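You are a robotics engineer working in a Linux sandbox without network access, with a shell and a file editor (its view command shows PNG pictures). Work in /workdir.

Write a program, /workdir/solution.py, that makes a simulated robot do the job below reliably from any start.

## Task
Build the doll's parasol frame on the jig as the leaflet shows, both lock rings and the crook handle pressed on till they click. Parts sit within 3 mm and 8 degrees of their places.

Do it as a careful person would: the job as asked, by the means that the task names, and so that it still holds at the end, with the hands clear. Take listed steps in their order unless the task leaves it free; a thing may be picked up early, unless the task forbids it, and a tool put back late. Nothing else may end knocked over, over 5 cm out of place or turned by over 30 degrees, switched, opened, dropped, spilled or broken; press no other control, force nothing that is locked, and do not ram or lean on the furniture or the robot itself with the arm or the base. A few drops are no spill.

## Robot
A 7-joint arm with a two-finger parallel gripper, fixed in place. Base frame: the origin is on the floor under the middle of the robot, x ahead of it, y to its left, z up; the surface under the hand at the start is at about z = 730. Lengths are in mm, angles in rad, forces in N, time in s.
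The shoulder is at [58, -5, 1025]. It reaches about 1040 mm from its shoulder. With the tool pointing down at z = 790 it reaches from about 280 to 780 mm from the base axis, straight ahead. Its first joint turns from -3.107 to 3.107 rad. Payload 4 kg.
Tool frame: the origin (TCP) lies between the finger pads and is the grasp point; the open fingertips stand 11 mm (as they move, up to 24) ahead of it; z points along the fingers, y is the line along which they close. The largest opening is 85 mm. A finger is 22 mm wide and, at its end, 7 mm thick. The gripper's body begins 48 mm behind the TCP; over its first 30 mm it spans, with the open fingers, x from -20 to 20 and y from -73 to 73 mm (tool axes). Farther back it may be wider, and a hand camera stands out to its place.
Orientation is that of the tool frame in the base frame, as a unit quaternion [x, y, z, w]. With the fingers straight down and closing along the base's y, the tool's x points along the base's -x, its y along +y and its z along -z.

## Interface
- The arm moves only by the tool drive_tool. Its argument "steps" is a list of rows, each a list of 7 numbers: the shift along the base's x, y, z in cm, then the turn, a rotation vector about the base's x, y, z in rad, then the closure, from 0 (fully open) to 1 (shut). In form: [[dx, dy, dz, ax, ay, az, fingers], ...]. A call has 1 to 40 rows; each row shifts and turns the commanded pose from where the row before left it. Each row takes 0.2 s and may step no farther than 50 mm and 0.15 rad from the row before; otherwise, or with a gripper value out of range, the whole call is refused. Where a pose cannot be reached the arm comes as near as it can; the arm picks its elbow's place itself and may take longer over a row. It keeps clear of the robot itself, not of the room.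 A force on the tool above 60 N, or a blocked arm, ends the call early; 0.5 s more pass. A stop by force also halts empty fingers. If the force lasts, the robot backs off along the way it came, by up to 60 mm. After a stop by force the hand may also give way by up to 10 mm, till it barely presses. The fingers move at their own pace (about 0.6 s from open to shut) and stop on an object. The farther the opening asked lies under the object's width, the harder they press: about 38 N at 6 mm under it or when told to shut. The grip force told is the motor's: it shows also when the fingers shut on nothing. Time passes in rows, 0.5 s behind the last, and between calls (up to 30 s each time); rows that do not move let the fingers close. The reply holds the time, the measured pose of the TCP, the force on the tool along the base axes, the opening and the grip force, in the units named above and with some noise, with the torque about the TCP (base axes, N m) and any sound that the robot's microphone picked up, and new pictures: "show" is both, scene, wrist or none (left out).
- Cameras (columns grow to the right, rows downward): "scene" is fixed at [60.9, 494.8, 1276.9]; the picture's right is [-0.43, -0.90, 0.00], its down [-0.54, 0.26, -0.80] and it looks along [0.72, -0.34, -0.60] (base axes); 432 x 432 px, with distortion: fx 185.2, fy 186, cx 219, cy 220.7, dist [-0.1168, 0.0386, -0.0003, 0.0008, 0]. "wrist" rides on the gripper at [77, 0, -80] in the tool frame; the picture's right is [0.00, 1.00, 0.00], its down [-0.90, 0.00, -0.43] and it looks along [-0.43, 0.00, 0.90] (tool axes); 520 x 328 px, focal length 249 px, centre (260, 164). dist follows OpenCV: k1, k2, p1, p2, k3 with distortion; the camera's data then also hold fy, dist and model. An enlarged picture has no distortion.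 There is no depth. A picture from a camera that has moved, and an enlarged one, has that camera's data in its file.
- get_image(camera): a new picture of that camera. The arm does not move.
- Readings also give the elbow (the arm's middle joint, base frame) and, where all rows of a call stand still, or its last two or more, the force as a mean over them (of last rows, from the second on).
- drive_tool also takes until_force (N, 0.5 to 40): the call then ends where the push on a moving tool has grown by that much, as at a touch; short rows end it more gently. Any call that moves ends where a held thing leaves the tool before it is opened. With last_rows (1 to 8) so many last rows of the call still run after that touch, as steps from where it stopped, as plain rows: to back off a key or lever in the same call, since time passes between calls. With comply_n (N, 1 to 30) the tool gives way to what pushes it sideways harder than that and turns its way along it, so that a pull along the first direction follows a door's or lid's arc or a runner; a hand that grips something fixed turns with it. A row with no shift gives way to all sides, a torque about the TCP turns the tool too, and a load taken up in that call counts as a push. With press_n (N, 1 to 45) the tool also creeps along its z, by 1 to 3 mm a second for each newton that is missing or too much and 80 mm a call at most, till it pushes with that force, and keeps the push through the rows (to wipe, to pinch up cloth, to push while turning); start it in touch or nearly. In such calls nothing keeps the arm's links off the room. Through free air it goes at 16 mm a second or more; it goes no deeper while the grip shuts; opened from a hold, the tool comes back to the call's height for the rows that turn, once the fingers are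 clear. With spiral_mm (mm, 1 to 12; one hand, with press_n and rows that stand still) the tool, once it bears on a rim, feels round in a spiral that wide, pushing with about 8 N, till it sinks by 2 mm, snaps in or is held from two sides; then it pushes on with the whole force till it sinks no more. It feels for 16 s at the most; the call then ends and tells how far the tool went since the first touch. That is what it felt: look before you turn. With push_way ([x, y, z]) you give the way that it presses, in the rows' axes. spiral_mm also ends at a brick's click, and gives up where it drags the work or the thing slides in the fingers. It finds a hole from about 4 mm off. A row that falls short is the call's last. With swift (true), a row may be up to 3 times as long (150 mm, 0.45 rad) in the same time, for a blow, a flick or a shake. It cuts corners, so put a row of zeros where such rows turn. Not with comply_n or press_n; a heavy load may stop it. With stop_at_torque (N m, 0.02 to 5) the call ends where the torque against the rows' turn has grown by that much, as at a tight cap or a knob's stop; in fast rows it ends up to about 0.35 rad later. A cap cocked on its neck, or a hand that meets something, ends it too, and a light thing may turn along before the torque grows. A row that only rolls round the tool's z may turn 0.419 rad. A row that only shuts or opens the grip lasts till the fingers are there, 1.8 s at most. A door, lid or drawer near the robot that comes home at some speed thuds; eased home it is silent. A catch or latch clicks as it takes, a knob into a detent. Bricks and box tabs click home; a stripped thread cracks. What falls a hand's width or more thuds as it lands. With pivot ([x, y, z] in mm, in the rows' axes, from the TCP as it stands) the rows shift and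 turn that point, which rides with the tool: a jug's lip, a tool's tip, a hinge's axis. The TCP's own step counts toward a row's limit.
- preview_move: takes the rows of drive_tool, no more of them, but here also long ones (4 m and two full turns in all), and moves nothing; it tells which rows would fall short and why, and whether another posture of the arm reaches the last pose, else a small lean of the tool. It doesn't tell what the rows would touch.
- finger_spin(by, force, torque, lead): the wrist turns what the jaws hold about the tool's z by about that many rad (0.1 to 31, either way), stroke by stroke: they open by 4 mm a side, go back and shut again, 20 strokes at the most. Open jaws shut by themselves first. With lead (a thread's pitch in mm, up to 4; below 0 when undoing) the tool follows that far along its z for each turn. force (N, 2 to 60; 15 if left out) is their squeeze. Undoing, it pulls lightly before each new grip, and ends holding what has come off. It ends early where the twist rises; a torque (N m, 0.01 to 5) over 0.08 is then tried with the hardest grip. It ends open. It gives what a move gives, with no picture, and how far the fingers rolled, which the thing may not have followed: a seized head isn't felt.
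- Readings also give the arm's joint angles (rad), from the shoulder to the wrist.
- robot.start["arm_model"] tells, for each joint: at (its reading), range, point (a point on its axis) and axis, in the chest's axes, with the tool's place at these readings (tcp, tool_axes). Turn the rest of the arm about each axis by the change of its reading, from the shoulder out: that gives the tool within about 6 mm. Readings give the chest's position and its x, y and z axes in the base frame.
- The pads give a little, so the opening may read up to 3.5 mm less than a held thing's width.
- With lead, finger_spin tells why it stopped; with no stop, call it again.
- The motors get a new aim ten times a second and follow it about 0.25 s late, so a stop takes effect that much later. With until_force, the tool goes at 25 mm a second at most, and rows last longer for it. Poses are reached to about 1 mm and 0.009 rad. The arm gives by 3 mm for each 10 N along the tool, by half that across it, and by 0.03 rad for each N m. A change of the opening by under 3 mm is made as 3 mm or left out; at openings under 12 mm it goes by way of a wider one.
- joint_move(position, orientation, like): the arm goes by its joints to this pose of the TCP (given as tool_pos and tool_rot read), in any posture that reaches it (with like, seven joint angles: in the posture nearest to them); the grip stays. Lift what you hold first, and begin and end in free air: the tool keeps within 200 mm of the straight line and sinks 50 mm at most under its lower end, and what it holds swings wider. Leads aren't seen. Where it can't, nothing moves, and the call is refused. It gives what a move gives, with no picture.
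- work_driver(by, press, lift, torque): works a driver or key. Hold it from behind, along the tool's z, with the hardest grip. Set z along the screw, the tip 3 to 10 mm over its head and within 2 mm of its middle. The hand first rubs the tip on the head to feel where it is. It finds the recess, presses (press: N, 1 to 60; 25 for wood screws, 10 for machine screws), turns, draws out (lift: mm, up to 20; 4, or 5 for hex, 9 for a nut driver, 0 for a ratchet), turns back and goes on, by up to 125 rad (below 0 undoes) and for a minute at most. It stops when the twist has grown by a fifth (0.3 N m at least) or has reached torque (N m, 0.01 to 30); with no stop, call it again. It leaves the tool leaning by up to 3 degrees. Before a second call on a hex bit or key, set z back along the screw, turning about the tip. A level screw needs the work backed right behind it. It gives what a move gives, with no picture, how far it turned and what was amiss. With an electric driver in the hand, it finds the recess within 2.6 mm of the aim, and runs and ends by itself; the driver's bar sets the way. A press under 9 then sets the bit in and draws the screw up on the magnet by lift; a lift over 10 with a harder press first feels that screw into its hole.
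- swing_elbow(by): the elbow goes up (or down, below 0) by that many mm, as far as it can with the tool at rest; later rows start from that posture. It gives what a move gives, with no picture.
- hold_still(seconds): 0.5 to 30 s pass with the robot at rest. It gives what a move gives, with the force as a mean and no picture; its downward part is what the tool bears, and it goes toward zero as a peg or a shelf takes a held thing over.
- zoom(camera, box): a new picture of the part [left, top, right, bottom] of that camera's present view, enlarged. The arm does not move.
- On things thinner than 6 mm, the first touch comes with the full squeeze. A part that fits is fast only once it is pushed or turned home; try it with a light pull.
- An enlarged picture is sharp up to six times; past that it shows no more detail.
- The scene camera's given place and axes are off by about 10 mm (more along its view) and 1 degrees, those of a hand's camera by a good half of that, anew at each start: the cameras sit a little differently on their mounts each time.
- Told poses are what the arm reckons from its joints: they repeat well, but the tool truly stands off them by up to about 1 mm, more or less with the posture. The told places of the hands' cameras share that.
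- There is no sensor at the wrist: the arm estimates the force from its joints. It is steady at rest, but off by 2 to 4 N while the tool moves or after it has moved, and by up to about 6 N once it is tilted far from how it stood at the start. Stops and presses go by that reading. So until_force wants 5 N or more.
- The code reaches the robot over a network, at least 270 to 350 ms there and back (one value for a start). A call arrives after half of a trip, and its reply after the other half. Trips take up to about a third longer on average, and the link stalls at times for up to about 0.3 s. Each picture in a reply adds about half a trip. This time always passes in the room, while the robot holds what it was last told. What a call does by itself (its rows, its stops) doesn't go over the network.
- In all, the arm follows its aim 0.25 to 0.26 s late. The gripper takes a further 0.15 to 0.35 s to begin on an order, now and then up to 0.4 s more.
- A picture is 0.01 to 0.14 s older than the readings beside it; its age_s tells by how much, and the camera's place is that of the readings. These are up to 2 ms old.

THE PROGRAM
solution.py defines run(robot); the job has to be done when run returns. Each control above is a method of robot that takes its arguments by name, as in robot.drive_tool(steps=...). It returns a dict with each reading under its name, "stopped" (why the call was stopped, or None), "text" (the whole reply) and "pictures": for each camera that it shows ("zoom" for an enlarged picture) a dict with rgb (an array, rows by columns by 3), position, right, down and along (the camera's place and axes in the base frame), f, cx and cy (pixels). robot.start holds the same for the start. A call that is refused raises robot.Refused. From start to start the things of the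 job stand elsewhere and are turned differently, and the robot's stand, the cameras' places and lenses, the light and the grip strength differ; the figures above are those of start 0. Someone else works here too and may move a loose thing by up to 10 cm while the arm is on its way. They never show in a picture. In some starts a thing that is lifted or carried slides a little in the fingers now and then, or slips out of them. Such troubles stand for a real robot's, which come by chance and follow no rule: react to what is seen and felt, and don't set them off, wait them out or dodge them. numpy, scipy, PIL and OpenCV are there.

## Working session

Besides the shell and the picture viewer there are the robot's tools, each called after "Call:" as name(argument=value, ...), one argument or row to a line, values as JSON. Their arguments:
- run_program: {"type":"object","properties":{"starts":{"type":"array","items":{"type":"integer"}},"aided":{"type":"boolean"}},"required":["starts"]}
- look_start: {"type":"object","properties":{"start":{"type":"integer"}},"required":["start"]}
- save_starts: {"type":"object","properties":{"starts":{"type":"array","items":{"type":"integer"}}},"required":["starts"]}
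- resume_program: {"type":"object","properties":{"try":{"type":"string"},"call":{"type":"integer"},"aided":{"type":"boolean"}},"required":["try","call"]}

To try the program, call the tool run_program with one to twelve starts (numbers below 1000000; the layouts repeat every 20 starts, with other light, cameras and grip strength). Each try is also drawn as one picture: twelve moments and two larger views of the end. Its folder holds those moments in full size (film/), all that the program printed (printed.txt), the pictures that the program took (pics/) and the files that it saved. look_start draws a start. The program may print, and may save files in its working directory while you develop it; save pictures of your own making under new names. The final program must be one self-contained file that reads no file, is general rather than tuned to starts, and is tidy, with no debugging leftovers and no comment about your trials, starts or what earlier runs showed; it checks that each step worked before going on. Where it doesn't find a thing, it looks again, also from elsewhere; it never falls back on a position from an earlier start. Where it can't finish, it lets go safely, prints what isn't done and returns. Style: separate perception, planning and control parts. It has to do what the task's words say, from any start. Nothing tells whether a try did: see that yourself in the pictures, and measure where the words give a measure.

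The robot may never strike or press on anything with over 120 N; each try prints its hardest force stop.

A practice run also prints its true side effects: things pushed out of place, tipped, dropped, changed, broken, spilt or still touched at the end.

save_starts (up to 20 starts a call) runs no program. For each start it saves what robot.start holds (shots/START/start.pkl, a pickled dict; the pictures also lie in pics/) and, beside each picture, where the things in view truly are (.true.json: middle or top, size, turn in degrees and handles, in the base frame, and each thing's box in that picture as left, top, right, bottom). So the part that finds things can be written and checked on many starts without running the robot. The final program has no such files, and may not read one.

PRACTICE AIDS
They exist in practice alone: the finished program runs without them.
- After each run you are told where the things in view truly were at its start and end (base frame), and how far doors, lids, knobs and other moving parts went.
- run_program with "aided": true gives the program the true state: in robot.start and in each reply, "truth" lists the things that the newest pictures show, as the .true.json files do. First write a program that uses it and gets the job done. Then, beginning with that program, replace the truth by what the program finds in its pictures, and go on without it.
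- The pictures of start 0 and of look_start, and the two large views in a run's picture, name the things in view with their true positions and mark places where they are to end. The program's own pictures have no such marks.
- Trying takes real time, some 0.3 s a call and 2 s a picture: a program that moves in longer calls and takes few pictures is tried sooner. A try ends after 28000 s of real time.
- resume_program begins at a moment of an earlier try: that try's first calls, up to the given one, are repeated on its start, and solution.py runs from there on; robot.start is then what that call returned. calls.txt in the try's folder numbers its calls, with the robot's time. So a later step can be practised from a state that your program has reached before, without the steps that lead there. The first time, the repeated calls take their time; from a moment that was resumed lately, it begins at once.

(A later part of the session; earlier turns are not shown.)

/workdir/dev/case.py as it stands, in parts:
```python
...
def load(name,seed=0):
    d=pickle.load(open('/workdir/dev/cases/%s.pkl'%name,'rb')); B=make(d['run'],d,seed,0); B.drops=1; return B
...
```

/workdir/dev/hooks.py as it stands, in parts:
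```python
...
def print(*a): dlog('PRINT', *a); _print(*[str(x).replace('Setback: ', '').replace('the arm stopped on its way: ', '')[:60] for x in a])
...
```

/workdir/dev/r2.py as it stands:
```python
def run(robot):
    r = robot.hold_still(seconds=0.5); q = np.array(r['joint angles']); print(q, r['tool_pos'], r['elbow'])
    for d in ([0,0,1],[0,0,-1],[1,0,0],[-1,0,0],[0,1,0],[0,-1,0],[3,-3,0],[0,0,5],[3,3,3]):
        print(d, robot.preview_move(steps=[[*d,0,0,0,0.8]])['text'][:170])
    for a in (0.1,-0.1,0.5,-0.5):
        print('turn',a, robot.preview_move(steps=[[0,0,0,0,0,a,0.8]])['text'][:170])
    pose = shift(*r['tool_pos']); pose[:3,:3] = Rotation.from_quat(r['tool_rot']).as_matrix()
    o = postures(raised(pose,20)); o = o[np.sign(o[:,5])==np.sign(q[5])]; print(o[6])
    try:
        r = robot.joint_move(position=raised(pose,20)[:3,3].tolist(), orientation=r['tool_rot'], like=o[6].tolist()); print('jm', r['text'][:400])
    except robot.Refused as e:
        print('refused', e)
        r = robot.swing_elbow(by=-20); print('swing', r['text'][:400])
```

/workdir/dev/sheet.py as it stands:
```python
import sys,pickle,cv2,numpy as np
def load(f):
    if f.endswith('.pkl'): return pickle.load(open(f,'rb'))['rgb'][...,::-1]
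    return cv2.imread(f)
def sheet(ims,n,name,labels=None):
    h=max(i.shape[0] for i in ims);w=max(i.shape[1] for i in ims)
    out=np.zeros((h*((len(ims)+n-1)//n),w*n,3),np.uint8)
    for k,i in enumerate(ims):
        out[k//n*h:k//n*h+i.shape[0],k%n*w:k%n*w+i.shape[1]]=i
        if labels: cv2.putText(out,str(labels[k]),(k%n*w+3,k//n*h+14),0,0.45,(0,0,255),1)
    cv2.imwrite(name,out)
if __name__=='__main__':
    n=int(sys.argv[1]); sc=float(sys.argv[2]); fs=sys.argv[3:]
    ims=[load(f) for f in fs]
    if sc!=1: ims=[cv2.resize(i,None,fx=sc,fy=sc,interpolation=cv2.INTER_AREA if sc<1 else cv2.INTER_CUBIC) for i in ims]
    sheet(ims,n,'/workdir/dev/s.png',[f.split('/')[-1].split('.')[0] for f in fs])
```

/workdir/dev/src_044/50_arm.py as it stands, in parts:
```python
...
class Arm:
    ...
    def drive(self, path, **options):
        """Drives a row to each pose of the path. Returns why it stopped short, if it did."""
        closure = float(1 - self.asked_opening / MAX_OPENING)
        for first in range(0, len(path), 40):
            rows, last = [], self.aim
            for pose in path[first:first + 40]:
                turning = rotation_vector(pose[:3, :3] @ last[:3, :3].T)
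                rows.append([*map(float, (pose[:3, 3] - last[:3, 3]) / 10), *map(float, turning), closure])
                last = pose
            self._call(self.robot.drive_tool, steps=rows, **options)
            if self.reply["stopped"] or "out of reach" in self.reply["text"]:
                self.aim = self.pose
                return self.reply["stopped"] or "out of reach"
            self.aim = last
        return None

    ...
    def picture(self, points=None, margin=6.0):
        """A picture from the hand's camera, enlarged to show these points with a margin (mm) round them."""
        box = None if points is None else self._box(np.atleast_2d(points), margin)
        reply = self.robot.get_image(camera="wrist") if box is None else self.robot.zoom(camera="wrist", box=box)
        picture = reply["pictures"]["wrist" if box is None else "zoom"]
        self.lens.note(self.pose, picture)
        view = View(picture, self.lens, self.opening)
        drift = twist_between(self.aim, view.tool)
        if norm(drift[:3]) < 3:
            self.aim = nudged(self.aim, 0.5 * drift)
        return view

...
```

View /workdir/dev/s.png

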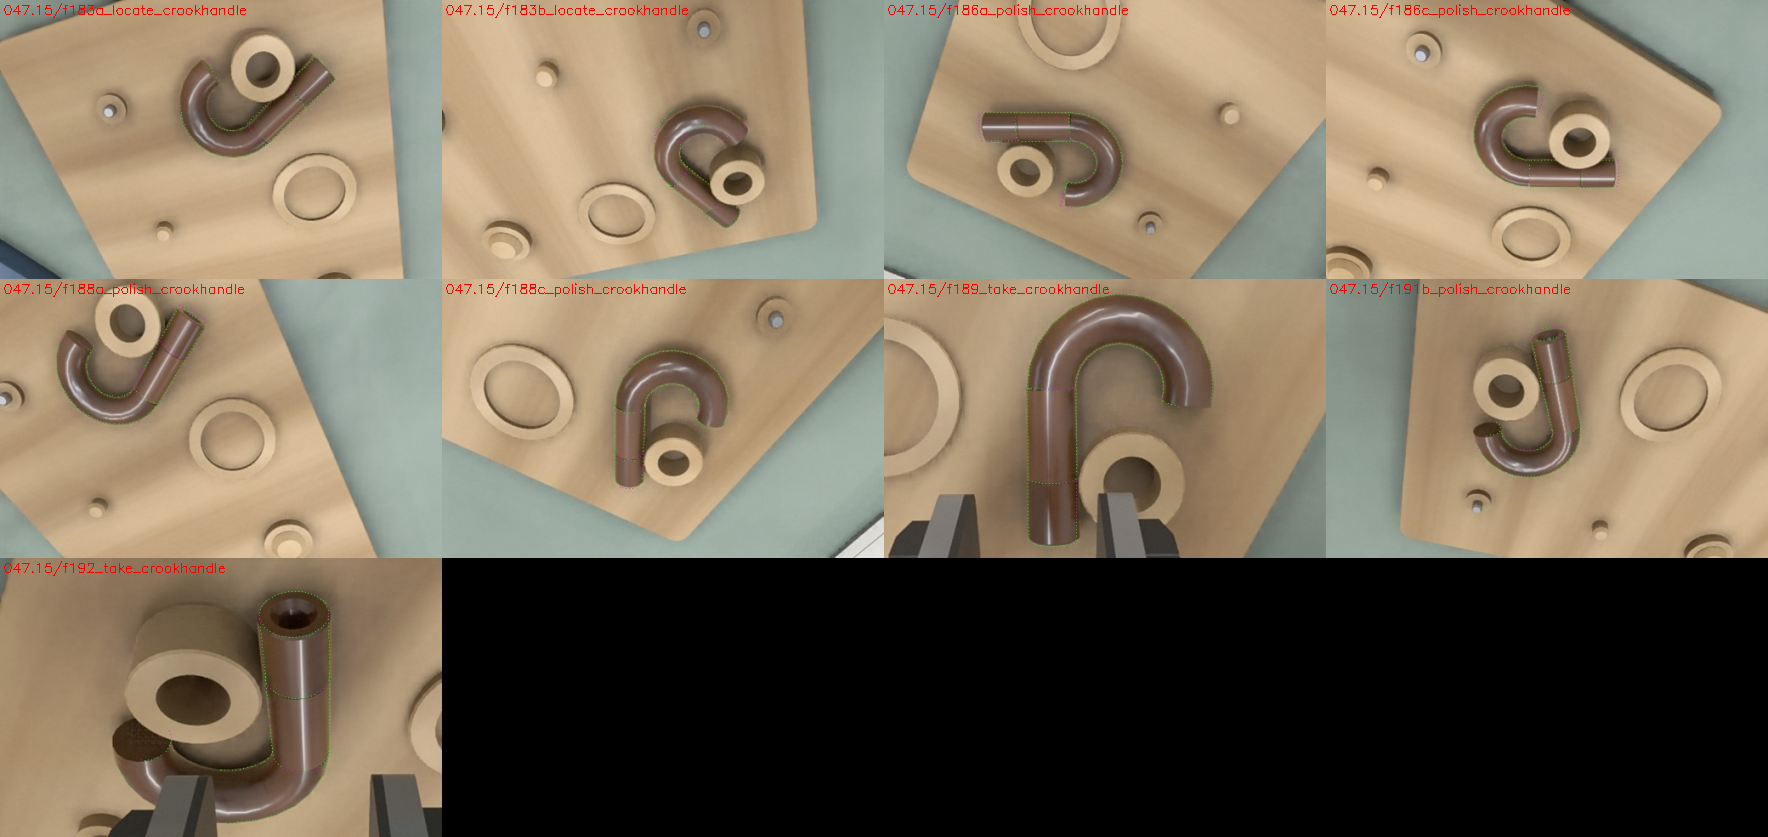

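```bash
cd /workdir && sed -n 160,250p src/10_models.py; grep -n "pic" runs/047_start15/log.txt | awk -F: '$1>985 && $1<1015' | cut -c1-60
```

```text
    return hand.solid([(x, y, z) for y in (-16, 16) for x, z in bracket], False)


def tool_axes(side, lean=0.0):
    """The tool pointing down with its camera towards the bearing `side`, and leaning over to it."""
    return turn_z(side) @ turn_x(np.pi) @ turn_y(-lean)


@dataclass(eq=False)
class Body:
    """A shape at a pose. In a fit it may stray from that pose by `slack`, along and about its axes."""
    shape: Shape
    pose: np.ndarray
    slack: tuple = (0,) * 6
    in_hand: bool = False
    score: float = 0.0
    evidence: float = 0.0


@dataclass(eq=False)
class Grip:
    """The tool's pose in a part's frame. A part that is gripped askew may settle into another grip.
    Within `sink` of this pose the fingertips may touch what the part lies on; they are sent so much deeper.
    A grip that isn't firm would slide if the part were pressed home with it."""
    pose: np.ndarray
    width: float
    cost: float
    play: float = 12.0
    settled: "Grip" = None
    sink: float = 0.0
    firm: bool = True

    @property
    def opening(self):
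        return max(self.width + self.play, 12.5)

    def moved(self, before=np.eye(4), after=np.eye(4), cost=0.0):
        return replace(self, pose=before @ self.pose @ after, cost=self.cost + cost,
                       settled=self.settled and self.settled.moved(before, after))


def pinch(width, lean, x, z, cost, play=12.0):
    """The grip, closing along y, that has the pads' lowest corners at x and z."""
    pose = shift(x, 0, z) @ tool_axes(0, lean) @ shift(-11 if lean >= 0 else 11, 0, -fingertip(width))
    return Grip(pose, width, cost, play)


def round_grips(width, floor, top, cost=0.0):
    """Grips across a round side that reaches from floor to top; leaning ones let the stick pass the hand."""
    grips = []
    central = ((0, 11), (15, 6), (25, 2), (32, 1), (38, 1), (44, 1), (45, 3), (45, 8))
    for lean, x in (*central, (0, 18), (0, 4), (10, 15), (22, 14)):
        covered = top - floor - x * np.tan(lean * DEG)
        if covered > 3:
            extra = 6 / covered + (lean / 40) ** 2 + 3 * ((lean, x) not in central)
            grips.append(pinch(width, lean * DEG, x, floor, cost + extra))
    return grips


def side_grips(width, z, leans, cost):
    """Grips across a round side at z that keep the pads off a floor on which that side lies."""
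    grips = []
    for lean in np.array(leans) * DEG:
        depth = min((width / 2 - 0.9 - 11 * abs(np.cos(lean))) / np.sin(lean), 6)
        grips.append(Grip(shift(z=z) @ tool_axes(0, lean) @ shift(z=depth - fingertip(width)), width, cost))
    return with_reversed(grips, 0.3)


def with_flipped(grips, height):
    """Adds the grips that take the part from its other end."""
    return grips + [grip.moved(shift(z=height) @ turn_x(np.pi), cost=1) for grip in grips]


def with_reversed(grips, cost):
    """Adds the same grips with the camera on the other side."""
    return grips + [grip.moved(after=turn_z(np.pi), cost=cost) for grip in grips]


def crook_grips():
    """Grips over the hook, best with the camera where it sees the socket, and across the shaft from any side."""
    over = [pinch(13, lean * DEG, x, 33, 2 + abs(lean) / 30)
            for lean, x in ((0, 15), (15, 9), (-15, -7), (30, 3), (-30, -3))]
    over += [over[0].moved(shift(18, 0, 41) @ turn_y(angle * DEG) @ shift(-18, 0, -41), cost=4)
             for angle in (-90, -45, 45, 90)]
    slanting = [pinch(13, lean * DEG, 22 * np.cos(lean * DEG) - 5.6, 2, 2) for lean in (45, 52)]
    across = [replace(grip, firm=False).moved(turn_z(spin))
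              for grip in with_reversed(slanting, 0.3) + side_grips(13, 13, (70, 90, 110), 4)
              for spin in np.arange(0, 360, 15) * DEG]
    return with_reversed(over, -2.3) + across


993:  pic167 #564 zoom 1.0 view-aim [-0.64 -0.56  0.23] q [ 
995:  pic168 #566 zoom 1.0 view-aim [-0.21 -0.7  -0.24] q [ 
997:  pic169 #568 zoom 1.0 view-aim [ 0.42 -0.65 -0.72] q [ 
1000:  pic170 #570 zoom 1.9 view-aim [-0.18 -0.83 -0.22] q [
1002:  pic171 #572 zoom 1.9 view-aim [1.1  0.83 0.02] q [ 0.
1005:  pic172 #574 zoom 2.1 view-aim [ 1.26 -0.03  0.32] q [
```

```bash
cd /workdir && awk '{print $1,$2,$4}' runs/046_start207/calls.txt | awk '$1>215 && $1<345' | sed 's/drive_tool/d/; s/get_image/IMG/; s/swing_elbow/SWING/; s/joint_move/JM/' | tr '\n' ';'; echo; cd dev; python3 - <<'E'
from devlib import *
import collections
for d in sorted(glob.glob('/workdir/runs/03[2-9]*')+glob.glob('/workdir/runs/04[27]*')):
    fs=sorted(glob.glob(d+'/v*.pkl')); T=collections.defaultdict(list)
    for f in fs[::3]:
        t=pickle.load(open(f,'rb')).get('truth') or []
        for o in t:
            if any(k in o.get('name','') for k in ('board','rack','jig','leaflet')): T[o['name']].append(o['middle'][:2])
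    o={k:np.ptp(v,axis=0).max() for k,v in T.items() if np.ptp(v,axis=0).max()>2}
    if o: print(d.split('/')[-1],o)
E
```

```text
216 597.8 d;217 600.4 d;218 601.8 d;219 603.8 d;220 606.6 SWING;221 615.1 d;222 618.9 JM;223 621.6 d;224 621.9 IMG;225 623.7 d;226 627.1 d;227 628.4 d;228 629.8 d;229 631.6 d;230 631.9 zoom;231 634.2 SWING;232 640.3 d;233 640.7 zoom;234 642.4 d;235 645.0 d;236 646.4 d;237 648.4 d;238 650.8 SWING;239 660.0 d;240 662.4 JM;241 665.0 d;242 665.3 IMG;243 667.0 d;244 670.4 d;245 671.6 d;246 672.8 d;247 674.6 d;248 675.0 zoom;249 680.5 d;250 680.8 zoom;251 682.4 d;252 685.0 d;253 686.4 d;254 688.4 d;255 690.4 SWING;256 702.6 d;257 718.4 JM;258 721.0 d;259 721.3 zoom;260 723.1 d;261 726.5 d;262 727.8 d;263 729.2 d;264 731.1 d;265 731.4 zoom;266 741.1 d;267 742.9 d;268 743.2 zoom;269 744.9 d;270 747.6 d;271 749.0 d;272 751.0 d;273 753.8 SWING;274 765.9 d;275 779.0 JM;276 781.3 d;277 781.6 IMG;278 783.3 d;279 786.9 d;280 788.1 d;281 789.6 d;282 791.5 d;283 791.8 zoom;284 800.8 d;285 801.1 zoom;286 803.4 d;287 806.5 SWING;288 811.2 JM;289 811.6 IMG;290 815.5 d;291 815.9 IMG;292 821.6 d;293 821.9 IMG;294 827.8 d;295 828.2 zoom;296 830.8 SWING;297 842.0 JM;298 842.3 zoom;299 853.0 d;300 853.3 zoom;301 856.0 SWING;302 866.9 JM;303 867.2 zoom;304 871.2 d;305 871.5 zoom;306 879.5 d;307 879.8 zoom;308 885.9 d;309 886.2 zoom;310 890.5 SWING;311 892.3 d;312 892.7 zoom;313 901.2 d;314 901.6 zoom;315 903.2 d;316 905.8 d;317 907.3 d;318 909.3 d;319 911.3 SWING;320 921.9 d;321 932.6 JM;322 934.8 d;323 935.1 IMG;324 936.9 d;325 940.8 d;326 942.0 d;327 943.5 d;328 945.3 d;329 945.6 zoom;330 952.8 d;331 953.1 zoom;332 954.9 d;333 957.5 d;334 958.9 d;335 961.0 d;336 963.4 SWING;337 971.3 d;338 978.5 JM;339 980.8 d;340 981.1 IMG;341 982.9 d;342 986.3 d;343 987.5 d;344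 988.9 d;Traceback (most recent call last):
  File "<stdin>", line 8, in <module>
KeyError: 'middle'
```

```bash
cd /workdir/dev; python3 - <<'E'
from devlib import *
import collections
for d in sorted(glob.glob('/workdir/runs/03[2-9]*')+glob.glob('/workdir/runs/04[27]*')):
    fs=sorted(glob.glob(d+'/v*.pkl')); T=collections.defaultdict(list)
    for f in fs[::3]:
        t=pickle.load(open(f,'rb')).get('truth') or []
        for o in t:
            if 'middle' in o and o['name'] in ('hub board','blue frame jig','frame leaflet') or 'rack' in o['name'] and 'middle' in o: T[o['name']].append(o['middle'][:2])
    o={k:np.ptp(v,axis=0).max() for k,v in T.items() if np.ptp(v,axis=0).max()>2}
    if o: print(d.split('/')[-1],o)
print(T.keys())
E
sed -n 175,270p ../src/20_fitting.py
```

```text
dict_keys([])
        tangents = unit(self.project(apply(pose, points[keep] + 0.01 * unit(along[keep]))) - pixels[keep])
        return points[keep], pixels[keep], tangents[:, ::-1] * [1, -1]

    def steps(self, pixels, normals, reach):
        """The brightness or colour steps along each normal: their offsets and their strengths (0 to 1)."""
        offsets = np.arange(-reach - 2, reach + 3, dtype=np.float32)
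        profile = 0
        for aside in (-1.5, 0, 1.5):
            start = pixels + aside * normals[:, ::-1] * [1, -1]
            grid = (start[:, None] + offsets[None, :, None] * normals[:, None]).astype(np.float32)
            profile = profile + cv2.remap(self.tone, grid, None, cv2.INTER_LINEAR, borderMode=cv2.BORDER_REPLICATE)
        slope = norm(profile[:, 2:] - profile[:, :-2]) / 6
        before, middle, after = slope[:, :-2], slope[:, 1:-1], slope[:, 2:]
        peak = (middle >= before) & (middle > after)
        where = offsets[2:-2] + 0.5 * (before - after) / np.minimum(before - 2 * middle + after, -1e-6) * peak
        strength = peak * middle ** 2 / (middle ** 2 + (3 * self.noise) ** 2) * (middle > 1.2 * self.noise)
        best = np.argsort(-middle * peak, 1)[:, :6]
        return np.take_along_axis(where, best, 1), np.take_along_axis(strength, best, 1)


def pixel_rates(view, body, points, normals):
    """How far the samples move along their normals as the body and as the camera is nudged."""
    to_camera = inverse(view.camera) @ view.pose_of(body)
    local = apply(to_camera, points)
    across = np.c_[normals, -np.sum(normals * local[:, :2], 1) / local[:, 2]] * view.focal / local[:, 2:]
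    own = across @ to_camera[:3, :3]
    return np.c_[own, np.cross(points, own)], -np.c_[across, np.cross(local, across)]


def fit(views, bodies, others=(), reach=8.0, lens_slack=None, wobble=0.0, finest=1.0):
    """Moves the bodies until their edges lie on those in the pictures, and scores each from 0 to 1.

    reach is how far off (pixels) they may be at first. With lens_slack the camera's place on the hand is
    fitted too; with wobble (mm) so is each picture's place, which may be about that far from the told one.
    """
    lens = views[0].lens
    movers = [*bodies, *([lens] if lens_slack is not None else [])]
    slack = np.concatenate([body.slack for body in bodies] + [lens_slack] * (lens_slack is not None)
                           + [np.r_[[wobble] * 3, [wobble / 600] * 3]] * len(views))
    free = slack > 0
    origins, told = [mover.pose for mover in movers], [view.tool @ view.mount for view in views]
    total = np.zeros(len(slack))
    rounds = max(int(np.ceil(np.log2(max(reach / finest, 1)))), 1)
    for width in [*np.geomspace(reach / 1.5, finest, rounds + 1), finest]:
        rates, places, strengths, shares, owners = [], [], [], [], []
        for v, view in enumerate(views):
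            for b, body in enumerate(bodies):
                points, pixels, normals = view.edge_samples(body, [*others, *bodies], 4.0 + width)
                if not len(points):
                    continue
                rate = np.zeros((len(points), len(slack)))
                rate[:, 6 * b:6 * b + 6], by_camera = pixel_rates(view, body, points, normals)
                if lens_slack is not None:
                    rate[:, 6 * len(bodies):6 * len(movers)] = by_camera
                if not body.in_hand:
                    rate[:, 6 * (len(movers) + v):6 * (len(movers) + v + 1)] = by_camera
                where, strength = view.steps(pixels, normals, int(2.5 * width) + 1)
                rates.append(rate[:, free] * slack[free])
                places.append(where)
                strengths.append(strength)
                shares.append(np.full(len(points), min(1.0, SAMPLES_PER_VIEW / len(points))))
                owners.append(np.full(len(points), b))
        if not rates:
            for body in bodies:
                body.score = body.evidence = 0.0
            break
        rates, places, strengths, shares, owners = map(np.concatenate, (rates, places, strengths, shares, owners))
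        step, so_far = np.zeros(free.sum()), total[free] / slack[free]
        for _ in range(8):
            likeness = strengths * np.exp(-0.5 * ((places - (rates @ step)[:, None]) / width) ** 2)
            support = likeness.sum(1)
            aim = (likeness * places).sum(1) / np.maximum(support, 1e-9)
            weight = shares * support / (support + 0.25) / (0.6 * width) ** 2
            normal = rates.T @ (rates * weight[:, None]) + np.eye(len(step))
            step = np.linalg.solve(normal, rates.T @ (weight * aim) - so_far)
        total[free] += step * slack[free]
        for k, (mover, origin) in enumerate(zip(movers, origins)):
            mover.pose = nudged(origin, total[6 * k:6 * k + 6])
        if wobble:
            for k, (view, place) in enumerate(zip(views, told), len(movers)):
                view.tool = nudged(place @ lens.pose, total[6 * k:6 * k + 6]) @ inverse(view.mount @ lens.pose)
        for b, body in enumerate(bodies):
            mine = owners == b
            body.score = float(likeness[mine].max(1).sum() / (mine.sum() + 5))
            body.evidence = (body.score - CHANCE_SCORE) * np.sqrt(mine.sum())


def best_fit(views, body, poses, others, reach):
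    """Fits the body from each of the poses, and leaves it at the one with the most evidence."""
    others = [other for other in others if other is not body]
    trials = [Body(body.shape, pose, body.slack, body.in_hand) for pose in poses]
    for trial in trials:
        fit(views, [trial], others, reach)
    best = max(trials, key=lambda trial: trial.evidence)
    body.pose, body.score, body.evidence = best.pose, best.score, best.evidence
    return trials
```

```bash
cd /workdir/dev; python3 - <<'E'
from devlib import *
import collections
for d in sorted(glob.glob('/workdir/runs/03[2-9]*')+glob.glob('/workdir/runs/04[27]*')):
    fs=sorted(glob.glob(d+'/v*.pkl')); T=collections.defaultdict(list)
    for f in fs[::2]:
        t=pickle.load(open(f,'rb')).get('truth') or []
        for o in t:
            p=o.get('middle') or o.get('top')
            if p and any(k in str(o.get('name')) for k in ('board','rack','jig','leaflet')): T[o['name']].append(p[:2])
    if not T and fs and t: print(t[0]); break
    o={k:np.ptp(v,axis=0).max() for k,v in T.items() if np.ptp(v,axis=0).max()>2}
    if o: print(d.split('/')[-1],o)
print(T.keys()); print(t[:1])
E
```

```text
{'name': 'short black notch', 'centre': [411.0, 440.0, 776.0], 'size': [50.0, 51.0, 24.0], 'yaw': -45.0, 'tilt': 0, 'foot_top_z': [764.0, 788.0]}
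dict_keys([])
[{'name': 'short black notch', 'centre': [411.0, 440.0, 776.0], 'size': [50.0, 51.0, 24.0], 'yaw': -45.0, 'tilt': 0, 'foot_top_z': [764.0, 788.0]}]
```

```bash
cd /workdir && wc -l src/*.py && cat src/40_motion.py
```

```text
   288 src/00_geometry.py
   422 src/10_models.py
   270 src/20_fitting.py
   350 src/30_finding.py
   344 src/40_motion.py
   296 src/45_handling.py
   125 src/50_arm.py
   273 src/55_scout.py
   440 src/60_job.py
  2808 total


# ======================================================================================
# Planning: the arm's postures and its routes
# ======================================================================================

SHOULDER = np.array([60.0, 0.0, 1024.6])
UPPER_ARM, FOREARM, HAND_LENGTH = 420.7, 314.4, 309.5
JOINT_LOW = np.array([-3.05, -0.4, -3.05, 0.035, -3.05, -2.04, -3.05])
JOINT_HIGH = np.array([3.05, 2.2, 3.05, 2.53, 3.05, 2.04, 3.05])
LINKS = ((0, 0, 0), (0, -11.8, UPPER_ARM), (0, 0, 0), (0, 12.8, FOREARM), (0, 0, 0), (0, 0, HAND_LENGTH), (0, 0, 0))
ROW_SHIFT, LOADED_ROW_SHIFT, ROW_TURN = 44.0, 25.0, 0.135
SAFE_INLAND, LOW_CARRY = 50.0, TABLE_Z + 140
CRUISING = TABLE_Z + np.array([90, 130, 180, 240, 290, 340])
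UNUSABLE = 1e3


def joint_turns(index, angles):
    """The rotations of one joint for a batch of angles, and its axis."""
    c, s, zero, one = np.cos(angles), np.sin(angles), np.zeros_like(angles), np.ones_like(angles)
    if index % 2:
        return np.stack([c, zero, s, zero, one, zero, -s, zero, c], 1).reshape(-1, 3, 3), np.array([0, 1.0, 0])
    sign = 1.0 if index == 0 else -1.0
    return np.stack([c, -sign * s, zero, sign * s, c, zero, zero, zero, one], 1).reshape(-1, 3, 3), sign * UP


def forward(joints):
    """For a batch of postures: the tool's poses, the Jacobians (m, rad) and the elbows."""
    axes, place = np.tile(np.eye(3), (len(joints), 1, 1)), np.tile(SHOULDER, (len(joints), 1))
    hinges, places = [], []
    for index, link in enumerate(LINKS):
        turns, axis = joint_turns(index, joints[:, index])
        hinges.append(axes @ axis)
        places.append(place)
        axes = axes @ turns
        place = place + axes @ np.array(link, float)
    hinges, places = np.stack(hinges, 1), np.stack(places, 1)
    poses = np.tile(np.eye(4), (len(joints), 1, 1))
    poses[:, :3, :3], poses[:, :3, 3] = axes * [-1, -1, 1], place
    jacobians = np.concatenate([np.cross(hinges, place[:, None] - places) / 1000, hinges], 2).transpose(0, 2, 1)
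    return poses, jacobians, places[:, 3]


def wrist_of(pose):
    return pose[:3, 3] - HAND_LENGTH * pose[:3, 2]


def postures(pose):
    """Postures, elbow up, that put the tool near this pose."""
    reach = wrist_of(pose) - SHOULDER
    distance = norm(reach)
    if not 250 < distance < UPPER_ARM + FOREARM - 3:
        return np.zeros((0, 7))
    out = reach / distance
    along = (distance ** 2 + UPPER_ARM ** 2 - FOREARM ** 2) / (2 * distance)
    up = unit(UP - out * out[2])
    swivels = np.linspace(-0.9, 0.9, 13)[:, None]
    outwards = np.cos(swivels) * up + np.sin(swivels) * np.cross(out, up)
    elbows = along * out + np.sqrt(UPPER_ARM ** 2 - along ** 2) * outwards
    forwards = np.where(elbows[:, :2] @ out[:2] > -40, 1, -1)
    q1 = np.arctan2(elbows[:, 1] * forwards, elbows[:, 0] * forwards)
    q2 = np.arccos(elbows[:, 2] / UPPER_ARM) * forwards
    axes = joint_turns(0, q1)[0] @ joint_turns(1, q2)[0]
    forearm = np.einsum("nij,ni->nj", axes, unit(reach - elbows))
    q3, q4 = np.arctan2(-forearm[:, 1], forearm[:, 0]), np.arccos(forearm[:, 2])
    axes = axes @ joint_turns(2, q3)[0] @ joint_turns(3, q4)[0]
    rest = axes.transpose(0, 2, 1) @ (pose[:3, :3] * [-1, -1, 1])
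    q5, q6 = -np.arctan2(rest[:, 1, 2], rest[:, 0, 2]), np.arccos(np.clip(rest[:, 2, 2], -1, 1))
    q7 = -np.arctan2(rest[:, 2, 1], -rest[:, 2, 0])
    plain = np.c_[q1, q2, q3, q4, q5, q6, q7]
    return np.vstack([plain, np.c_[plain[:, :4], wrap(q5 + np.pi), -q6, wrap(q7 + np.pi)]])


def elbow_offset(poses, elbows):
    """How far each elbow has swung out of the upright plane through the shoulder and the wrist."""
    out = unit((poses[:, :3, 3] - HAND_LENGTH * poses[:, :3, 2] - SHOULDER)[:, :2])
    return np.abs(out[:, 0] * (elbows - SHOULDER)[:, 1] - out[:, 1] * (elbows - SHOULDER)[:, 0])


def strain(joints, poses, jacobians, elbows):
    """How near each posture is to a joint's end, to a singularity, to the robot's body or to the bench."""
    room = np.minimum(joints - JOINT_LOW, JOINT_HIGH - joints)
    ease = np.sqrt(np.maximum(np.linalg.eigvalsh(jacobians @ jacobians.transpose(0, 2, 1))[:, 0], 1e-9))
    cost = 2 * np.sum(np.maximum(1 - room / 0.35, 0) ** 2, 1) + (0.06 / ease) ** 2
    cost += np.maximum(1 - (elbows[:, 2] - SHOULDER[2]) / 200, 0) ** 2 + (elbow_offset(poses, elbows) / 260) ** 4
    return cost + UNUSABLE * ((room.min(1) < 0.06) | (ease < 0.018) | (elbows[:, 2] < SHOULDER[2] + 30))


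def track(joints, path):
    """Follows a path of poses from a batch of postures as the arm would: last postures, worst strains."""
    joints, worst = joints.copy(), np.zeros(len(joints))
    for pose in path:
        for _ in range(6):
            poses, jacobians, elbows = forward(joints)
            turns = Rotation.from_matrix(pose[:3, :3] @ poses[:, :3, :3].transpose(0, 2, 1)).as_rotvec()
            errors = np.c_[(pose[:3, 3] - poses[:, :3, 3]) / 1000, turns]
            if np.all((norm(errors) < 0.004) | (worst >= UNUSABLE)):
                break
            damped = jacobians @ jacobians.transpose(0, 2, 1) + 1e-4 * np.eye(6)
            steps = np.einsum("nij,ni->nj", jacobians, np.linalg.solve(damped, errors[..., None])[..., 0])
            joints += steps * np.minimum(1, 0.3 / np.maximum(np.abs(steps).max(1, keepdims=True), 1e-9))
        worst = np.maximum(worst, strain(joints, poses, jacobians, elbows) + UNUSABLE * (norm(errors) > 0.006))
        if worst.min() >= UNUSABLE:
            break
    return joints, worst


def side_and_slant(pose):
    """Splits a tool's orientation into its camera's bearing and a slant away from straight down."""
    upright = swing(pose[:3, 2], -UP) @ pose
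    return yaw_of(upright), rotation_vector(inverse(upright) @ pose)


def blend(start, end, long_way, bow):
    """Gives the poses at any parts of the way between two tool poses. The tool turns about the vertical the short
    or the long way round, and its path bows out to the left by that much."""
    (side0, slant0), (side1, slant1) = side_and_slant(start), side_and_slant(end)
    sweep, chord = wrap(side1 - side0), end[:3, 3] - start[:3, 3]
    sweep -= long_way * 2 * np.pi * np.sign(sweep)
    aside = bow * unit(np.array([-chord[1], chord[0], 0]))
    return lambda parts: [shift(*(start[:3, 3] + part * chord + 4 * part * (1 - part) * aside))
                          @ turn(np.pi * heading((side0 + part * sweep) / 2)) @ turn(slant0 + part * (slant1 - slant0))
                          for part in parts]


def stretch(start, end, row_shift=ROW_SHIFT, long_way=False, bow=0.0, eased=True):
    """The poses of the rows from one pose to another, starting and ending gently."""
    poses_at = blend(start, end, long_way, bow)
    probe = poses_at((0, 0.02, 0.5, 0.52, 0.98, 1))
    paces = [np.divide(gap(a, b), (row_shift, ROW_TURN)) for a, b in zip(probe[::2], probe[1::2])]
    full = max(50 * np.max(paces), 0.01)
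    rows = np.arange(int(np.ceil(full + 1.5 * eased)))
    speeds = np.minimum(1, (np.minimum(rows, rows[::-1]) + 1) / 2.5) if eased else np.ones(len(rows))
    while speeds.max() * full > speeds.sum():
        speeds = np.insert(speeds, len(speeds) // 2, speeds.max())
    return poses_at(np.cumsum(speeds) / speeds.sum())


def along(path, step):
    """Poses, so far apart at most, along a path of straight pieces on which the tool doesn't turn."""
    poses = [path[0]]
    for start, end in zip(path, path[1:]):
        chord = end[:3, 3] - start[:3, 3]
        parts = np.linspace(0, 1, int(np.ceil(norm(chord) / step)) + 1)[1:]
        poses += [shift(*(part * chord)) @ start for part in parts]
    return poses


def surface_points(shape, spacing=4.0):
    """Points along a shape's edges and round sides."""
    edges = np.concatenate([shape.outline(eye) for eye in np.diag([1e4, 1e4, 1e4])[:1 + bool(len(shape.barrels))]])
    points = [np.linspace(a, b, int(norm(b - a) / spacing) + 2) for a, b in edges]
    points = np.vstack([*points, shape.corners])
    return points[np.unique(np.round(points / (0.6 * spacing)), axis=0, return_index=True)[1]]


@functools.cache
def skin(shape):
    return surface_points(shape)


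class Obstacles:
    """The table and the things on it, as the hand and its load must keep clear of them."""

    def __init__(self, bodies):
        self.bodies = list(bodies)
        self.skins = [apply(body.pose, skin(body.shape)) for body in self.bodies]
        self.points = np.vstack([np.zeros((0, 3)), *self.skins])
        self.boxes = np.reshape([(points.min(0), points.max(0)) for points in self.skins], (-1, 2, 3))

    def room(self, shape, pose, limit=20.0):
        """How far a shape at this pose stays from everything, up to the limit."""
        corners = apply(pose, shape.corners)
        low, high = corners.min(0) - limit, corners.max(0) + limit
        room = min(limit, corners[:, 2].min() - TABLE_Z)
        close = np.flatnonzero(np.all((self.boxes[:, 0] < high) & (self.boxes[:, 1] > low), 1))
        if len(close):
            near = between(np.vstack([self.skins[k] for k in close]), low, high)
            room = shape.clearance(apply(inverse(pose), near), limit).min(initial=room)
        for k in close:
            near, body = between(corners, self.boxes[k, 0] - limit, self.boxes[k, 1] + limit), self.bodies[k]
            if len(near):
                room = body.shape.clearance(apply(inverse(body.pose), near), limit).min(initial=room)
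        return room

    def room_on(self, path, carried, limit=20.0, give_up=-np.inf):
        """The least room along a path of tool poses for the bodies that ride with the tool."""
        least = limit
        for pose, body in itertools.product([*path[::8], *path[4::8], *path[2::4], *path[1::2]], carried):
            least = min(least, self.room(body.shape, pose @ body.pose, least))
            if least < give_up:
                break
        return least


def hand_bodies(opening):
    """The pads and the rest of the hand."""
    return [Body(shape(round(opening)), np.eye(4), in_hand=True) for shape in (pads_shape, bulk_shape)]


def work_strain(work):
    """The least strain with which any posture gets through these tool poses."""
    starts = postures(work[0])
    return track(starts, along(work, 60))[1].min() if len(starts) else UNUSABLE


def lifted(pose, height, upright):
    """The pose raised to this height, set upright if wanted, and drawn in or out where the arm needs that."""
    if height <= pose[2, 3] and not upright:
        return pose
    farthest = np.clip(norm(wrist_of(pose) - SHOULDER), 700, 720)
    pose = raised(pose, max(height - pose[2, 3], 0))
    if upright:
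        pose = shift(*pose[:3, 3]) @ tool_axes(side_and_slant(pose)[0])
    reach = wrist_of(pose) - SHOULDER
    flat = np.clip(norm(reach[:2]), 230, np.sqrt(max(farthest ** 2 - reach[2] ** 2, 230 ** 2)))
    return shift(*(unit(reach[:2]) * flat - reach[:2])) @ pose


@dataclass
class Route:
    """Rows to drive, then (if the posture has to change) a move by the joints, then more rows."""
    first: list
    swap: tuple = None
    last: list = field(default_factory=list)


def plain_ways(start, goal):
    """The poses to pass between the start and the goal on ways that go up, across and down, from low to high."""
    lowest = max(start[2, 3], goal[2, 3])
    heights = [lowest] + [height for height in CRUISING if height > lowest + 15]
    return [(start, goal)] + [(lifted(start, height, upright), lifted(goal, height, upright))
                              for upright, height in itertools.product((False, True), heights)]


def low_ways(start, goal):
    """Ways on which a load can't fall far: they come at the goal from aside if need be, and only there go up."""
    direct = [way for way in plain_ways(start, goal) if way[1][2, 3] < LOW_CARRY]
    sides = [shift(*(length * heading(angle))) for length in (60, 120) for angle in np.arange(0, 360, 45) * DEG]
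    sides.sort(key=lambda side: norm((side @ goal - start)[:2, 3]))
    if direct:
        return direct + [(above, side @ over) for above, over in direct[1:3] for side in sides]
    return [(lifted(start, height, False), raised(side @ goal, height - goal[2, 3]), raised(side @ goal, 10))
            for height in CRUISING[:2] if height > start[2, 3] - 15 for side in sides]


def scattered_ways(start, goal):
    """Ways by poses that are scattered round those of the plain ways."""
    random = np.random.default_rng(0)

    def beside(pose, height, scatter):
        aside = shift(*random.normal(0, scatter, 2)) @ pose @ turn_z(random.normal(0, scatter / 200))
        return lifted(aside, height, random.random() < 0.5)

    heights = sorted({round(over[2, 3]) for _, over in plain_ways(start, goal)[1:]})
    return [(beside(start, height, scatter), beside(goal, height, 70))
            for scatter in (0, 0, 0, 60, 60) for height in heights]


def is_direct(sweep):
    """Whether the tool keeps as near to the straight line as a move by the joints must."""
    places = sweep[:, :3, 3]
    line = np.linspace(places[0], places[-1], 30)
    return norm(places[:, None] - line).min(1).max() < 185 and places[:, 2].min() > line[:, 2].min() - 45


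class RoutePlanner:
    """Finds a free route to the first of the poses `work` that ends in a posture fit for them all."""

    def __init__(self, start, joints, work, obstacles, carried, chart):
        self.start, self.goal, self.work, self.joints = start, work[0], along(work, 60), np.array([joints], float)
        self.obstacles, self.carried, self.chart = obstacles, carried, chart
        self.load = next((body for body in carried if isinstance(body, Part)), None)
        self.easiest = work_strain(work)
        self.bearable = max(12.0, track(self.joints, [start])[1][0] + 2)

    def best(self, may_swap):
        ends = self.start, self.goal
        for candidates in ((low_ways(*ends) if self.load else []) + plain_ways(*ends), scattered_ways(*ends)):
            ways = [(above, overs) for above, *overs in candidates
                    if self.free(self.start, above) and all(map(self.free, overs, [*overs[1:], self.goal]))]
            fallback = None
            for route, good in self.by_rows(ways):
                if good:
                    return route
                fallback = fallback or route
            route = next(self.by_joints(ways), fallback) if may_swap else fallback
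            if route:
                return route
        return None

    def free(self, first, second, *manner):
        ends = [pose for pose in (first, second) if pose is self.start or pose is self.goal]
        needed = np.clip(0.7 * self.obstacles.room_on(ends, self.carried), 0.5, 12)
        path = stretch(first, second, 14, *manner, eased=False)
        return self.obstacles.room_on(path, self.carried, needed + 1, needed) >= needed

    def rows(self, first, second, *manner):
        row_shift = LOADED_ROW_SHIFT if self.load else ROW_SHIFT
        return stretch(first, second, row_shift, *manner) if max(gap(first, second)) > 1e-4 else []

    def last_rows(self, overs):
        return [pose for leg in itertools.pairwise([*overs, self.goal]) for pose in self.rows(*leg)]

    def over_table(self, path):
        """Whether the load stays well away from the table's edge, as far as the path's ends allow."""
        if not self.load:
            return True
        middles = np.array([apply(pose @ self.load.pose, self.load.kind.middle) for pose in [self.start, *path]])
        depths = self.chart.inland(middles)
        return np.all(depths > np.minimum(min(depths[0], depths[-1]) - 15, SAFE_INLAND + (middles[:, 2] - TABLE_Z) / 2))

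    def by_rows(self, ways):
        """Routes that keep the posture, and whether each ends in a good one. A low load is carried round things."""
        for (above, overs), bow, long_way in itertools.product(ways, (0, 50, -50, 100, -100, 160, -160), (False, True)):
            if (bow and not (self.load and above[2, 3] < LOW_CARRY)) or not self.free(above, overs[0], long_way, bow):
                continue
            path = self.rows(self.start, above) + self.rows(above, overs[0], long_way, bow) + self.last_rows(overs)
            if self.over_table(path):
                arrived, on_way = track(self.joints, path)
                at_work = track(arrived, self.work)[1][0] if on_way[0] < self.bearable else UNUSABLE
                if at_work < max(self.easiest + 1.2, 6):
                    yield Route(path), at_work < self.easiest + 1.2

    def by_joints(self, ways):
        """Routes that change the posture in free air."""
        for above, (over, *later) in sorted(ways, key=lambda way: way[0][2, 3]):
            first, last, options = self.rows(self.start, above), self.last_rows([over, *later]), postures(over)
            risen, rising = track(self.joints, first)
            if rising[0] < self.bearable and len(options):
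                options = track(options, [over])[0]
                costs = track(options, [over, *last, *self.work])[1] + 0.15 * np.abs(options - risen).max(1)
                sweeps = ((best, forward(np.linspace(risen[0], options[best], 40))[0]) for best in np.argsort(costs))
                for best, sweep in itertools.islice(filter(lambda option: is_direct(option[1]), sweeps), 3):
                    if costs[best] < UNUSABLE and self.obstacles.room_on(sweep, self.carried, 41, 40) >= 40:
                        yield Route(first, (over, options[best]), last)


def way_out(pose, obstacles, carried):
    """The lowest pose straight above this one at which the hand and its load are clear of all things."""
    for height in range(0, 260, 10):
        if obstacles.room_on([raised(pose, height)], carried, 4) >= 3:
            return raised(pose, height)
    return raised(pose, 40)
```

```bash
cd /workdir && cat src/50_arm.py
```

```text
# ======================================================================================
# Control: the arm, its gripper and its camera
# ======================================================================================

class Setback(Exception):
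    """A step did not go as planned; it may be tried again."""


class Impasse(Exception):
    """The job can't go on."""


class Arm:
    """Keeps the latest readings, the commanded pose (aim), and whether a push fit has been heard to click home."""

    def __init__(self, robot):
        self.robot = robot
        self.lens = Lens()
        self.asked_opening, self.gripping = MAX_OPENING, False
        self.clicked = False
        self._note(robot.start)
        self.aim = self.pose
        self.lens.note(self.pose, robot.start["pictures"]["wrist"])

    def _note(self, reply):
        self.reply = reply
        self.pose = shift(*reply["tool_pos"])
        self.pose[:3, :3] = Rotation.from_quat(reply["tool_rot"]).as_matrix()
        self.joints = np.array(reply["joint angles"], float)
        self.opening = float(reply["width"])
        self.heard = re.findall(r"\w+", " ".join(re.findall(r"^heard:(.*)", reply.get("text", ""), re.MULTILINE)))
        for sound in self.heard:
            self.clicked = sound in ("snap", "click") or (self.clicked and sound != "pop")
        self.slipped = "left the tool" in (reply.get("stopped") or "")

    def _call(self, control, **arguments):
        try:
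            self._note(control(**arguments))
        except self.robot.Refused as refusal:
            raise Setback(f"the robot refused a move: {refusal}") from None

    def drive(self, path, **options):
        """Drives a row to each pose of the path. Returns why it stopped short, if it did."""
        closure = float(1 - self.asked_opening / MAX_OPENING)
        for first in range(0, len(path), 40):
            rows, last = [], self.aim
            for pose in path[first:first + 40]:
                turning = rotation_vector(pose[:3, :3] @ last[:3, :3].T)
                rows.append([*map(float, (pose[:3, 3] - last[:3, 3]) / 10), *map(float, turning), closure])
                last = pose
            self._call(self.robot.drive_tool, steps=rows, **options)
            if self.reply["stopped"] or "out of reach" in self.reply["text"]:
                self.aim = self.pose
                return self.reply["stopped"] or "out of reach"
            self.aim = last
        return None

    def move(self, goal, row_shift=ROW_SHIFT):
        """Goes straight to a pose through free air."""
        stopped = self.drive(stretch(self.aim, goal, row_shift))
        if stopped:
            raise Setback(f"the arm stopped on its way: {stopped}")

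    def follow(self, route):
        """Goes along a route. Tells whether it got through; it doesn't if the robot refuses the change of posture."""
        stopped = self.drive(route.first)
        if route.swap and not stopped:
            pose, like = route.swap
            place, quaternion = pose[:3, 3].tolist(), Rotation.from_matrix(pose[:3, :3]).as_quat().tolist()
            try:
                self._note(self.robot.joint_move(position=place, orientation=quaternion, like=like.tolist()))
            except self.robot.Refused:
                return False
            stopped = self.reply["stopped"]
            self.aim = self.pose if stopped else pose
            stopped = stopped or self.drive(route.last)
        if stopped:
            raise Setback(f"the arm stopped on its way: {stopped}")
        return True

    def centre_elbow(self, allowed):
        """Swings the elbow up if it stands farther out to a side than allowed."""
        if elbow_offset(*forward(self.joints[None])[::2])[0] > allowed:
            self._call(self.robot.swing_elbow, by=300)

    def ask_opening(self, opening):
        """Has the fingers go to this opening during the next rows."""
        self.asked_opening, self.gripping = min(opening, MAX_OPENING), False

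    def set_opening(self, opening):
        self.ask_opening(opening)
        self.drive([self.aim])

    def squeeze(self, width):
        """Grips a thing of this width with full force, yet so that the fingers won't shut far should it slip out."""
        self.set_opening(max(width - 9, 0))
        self.gripping = True

    def picture(self, points=None, margin=6.0):
        """A picture from the hand's camera, enlarged to show these points with a margin (mm) round them."""
        box = None if points is None else self._box(np.atleast_2d(points), margin)
        reply = self.robot.get_image(camera="wrist") if box is None else self.robot.zoom(camera="wrist", box=box)
        picture = reply["pictures"]["wrist" if box is None else "zoom"]
        self.lens.note(self.pose, picture)
        view = View(picture, self.lens, self.opening)
        drift = twist_between(self.aim, view.tool)
        if norm(drift[:3]) < 3:
            self.aim = nudged(self.aim, 0.5 * drift)
        return view

    def _box(self, points, margin):
        whole = self.robot.start["pictures"]["wrist"]
        size = np.array(whole["rgb"].shape[1::-1], float)
        local = apply(inverse(self.aim @ self.lens.told @ self.lens.pose), points)
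        depth = np.maximum(local[:, 2:], 30)
        pixels = [whole["cx"], whole["cy"]] + whole["f"] * local[:, :2] / depth
        low = np.clip((pixels - margin * whole["f"] / depth).min(0), 0, size)
        high = np.clip((pixels + margin * whole["f"] / depth).max(0), 0, size)
        share = max(((high - low) / size).max() / 1.1, 1 / 6.6)
        if share > 0.85:
            return None
        corner = np.clip((low + high - share * size) / 2, 0, (1 - share) * size)
        return [int(value) for value in (*corner, *(corner + share * size))]
```

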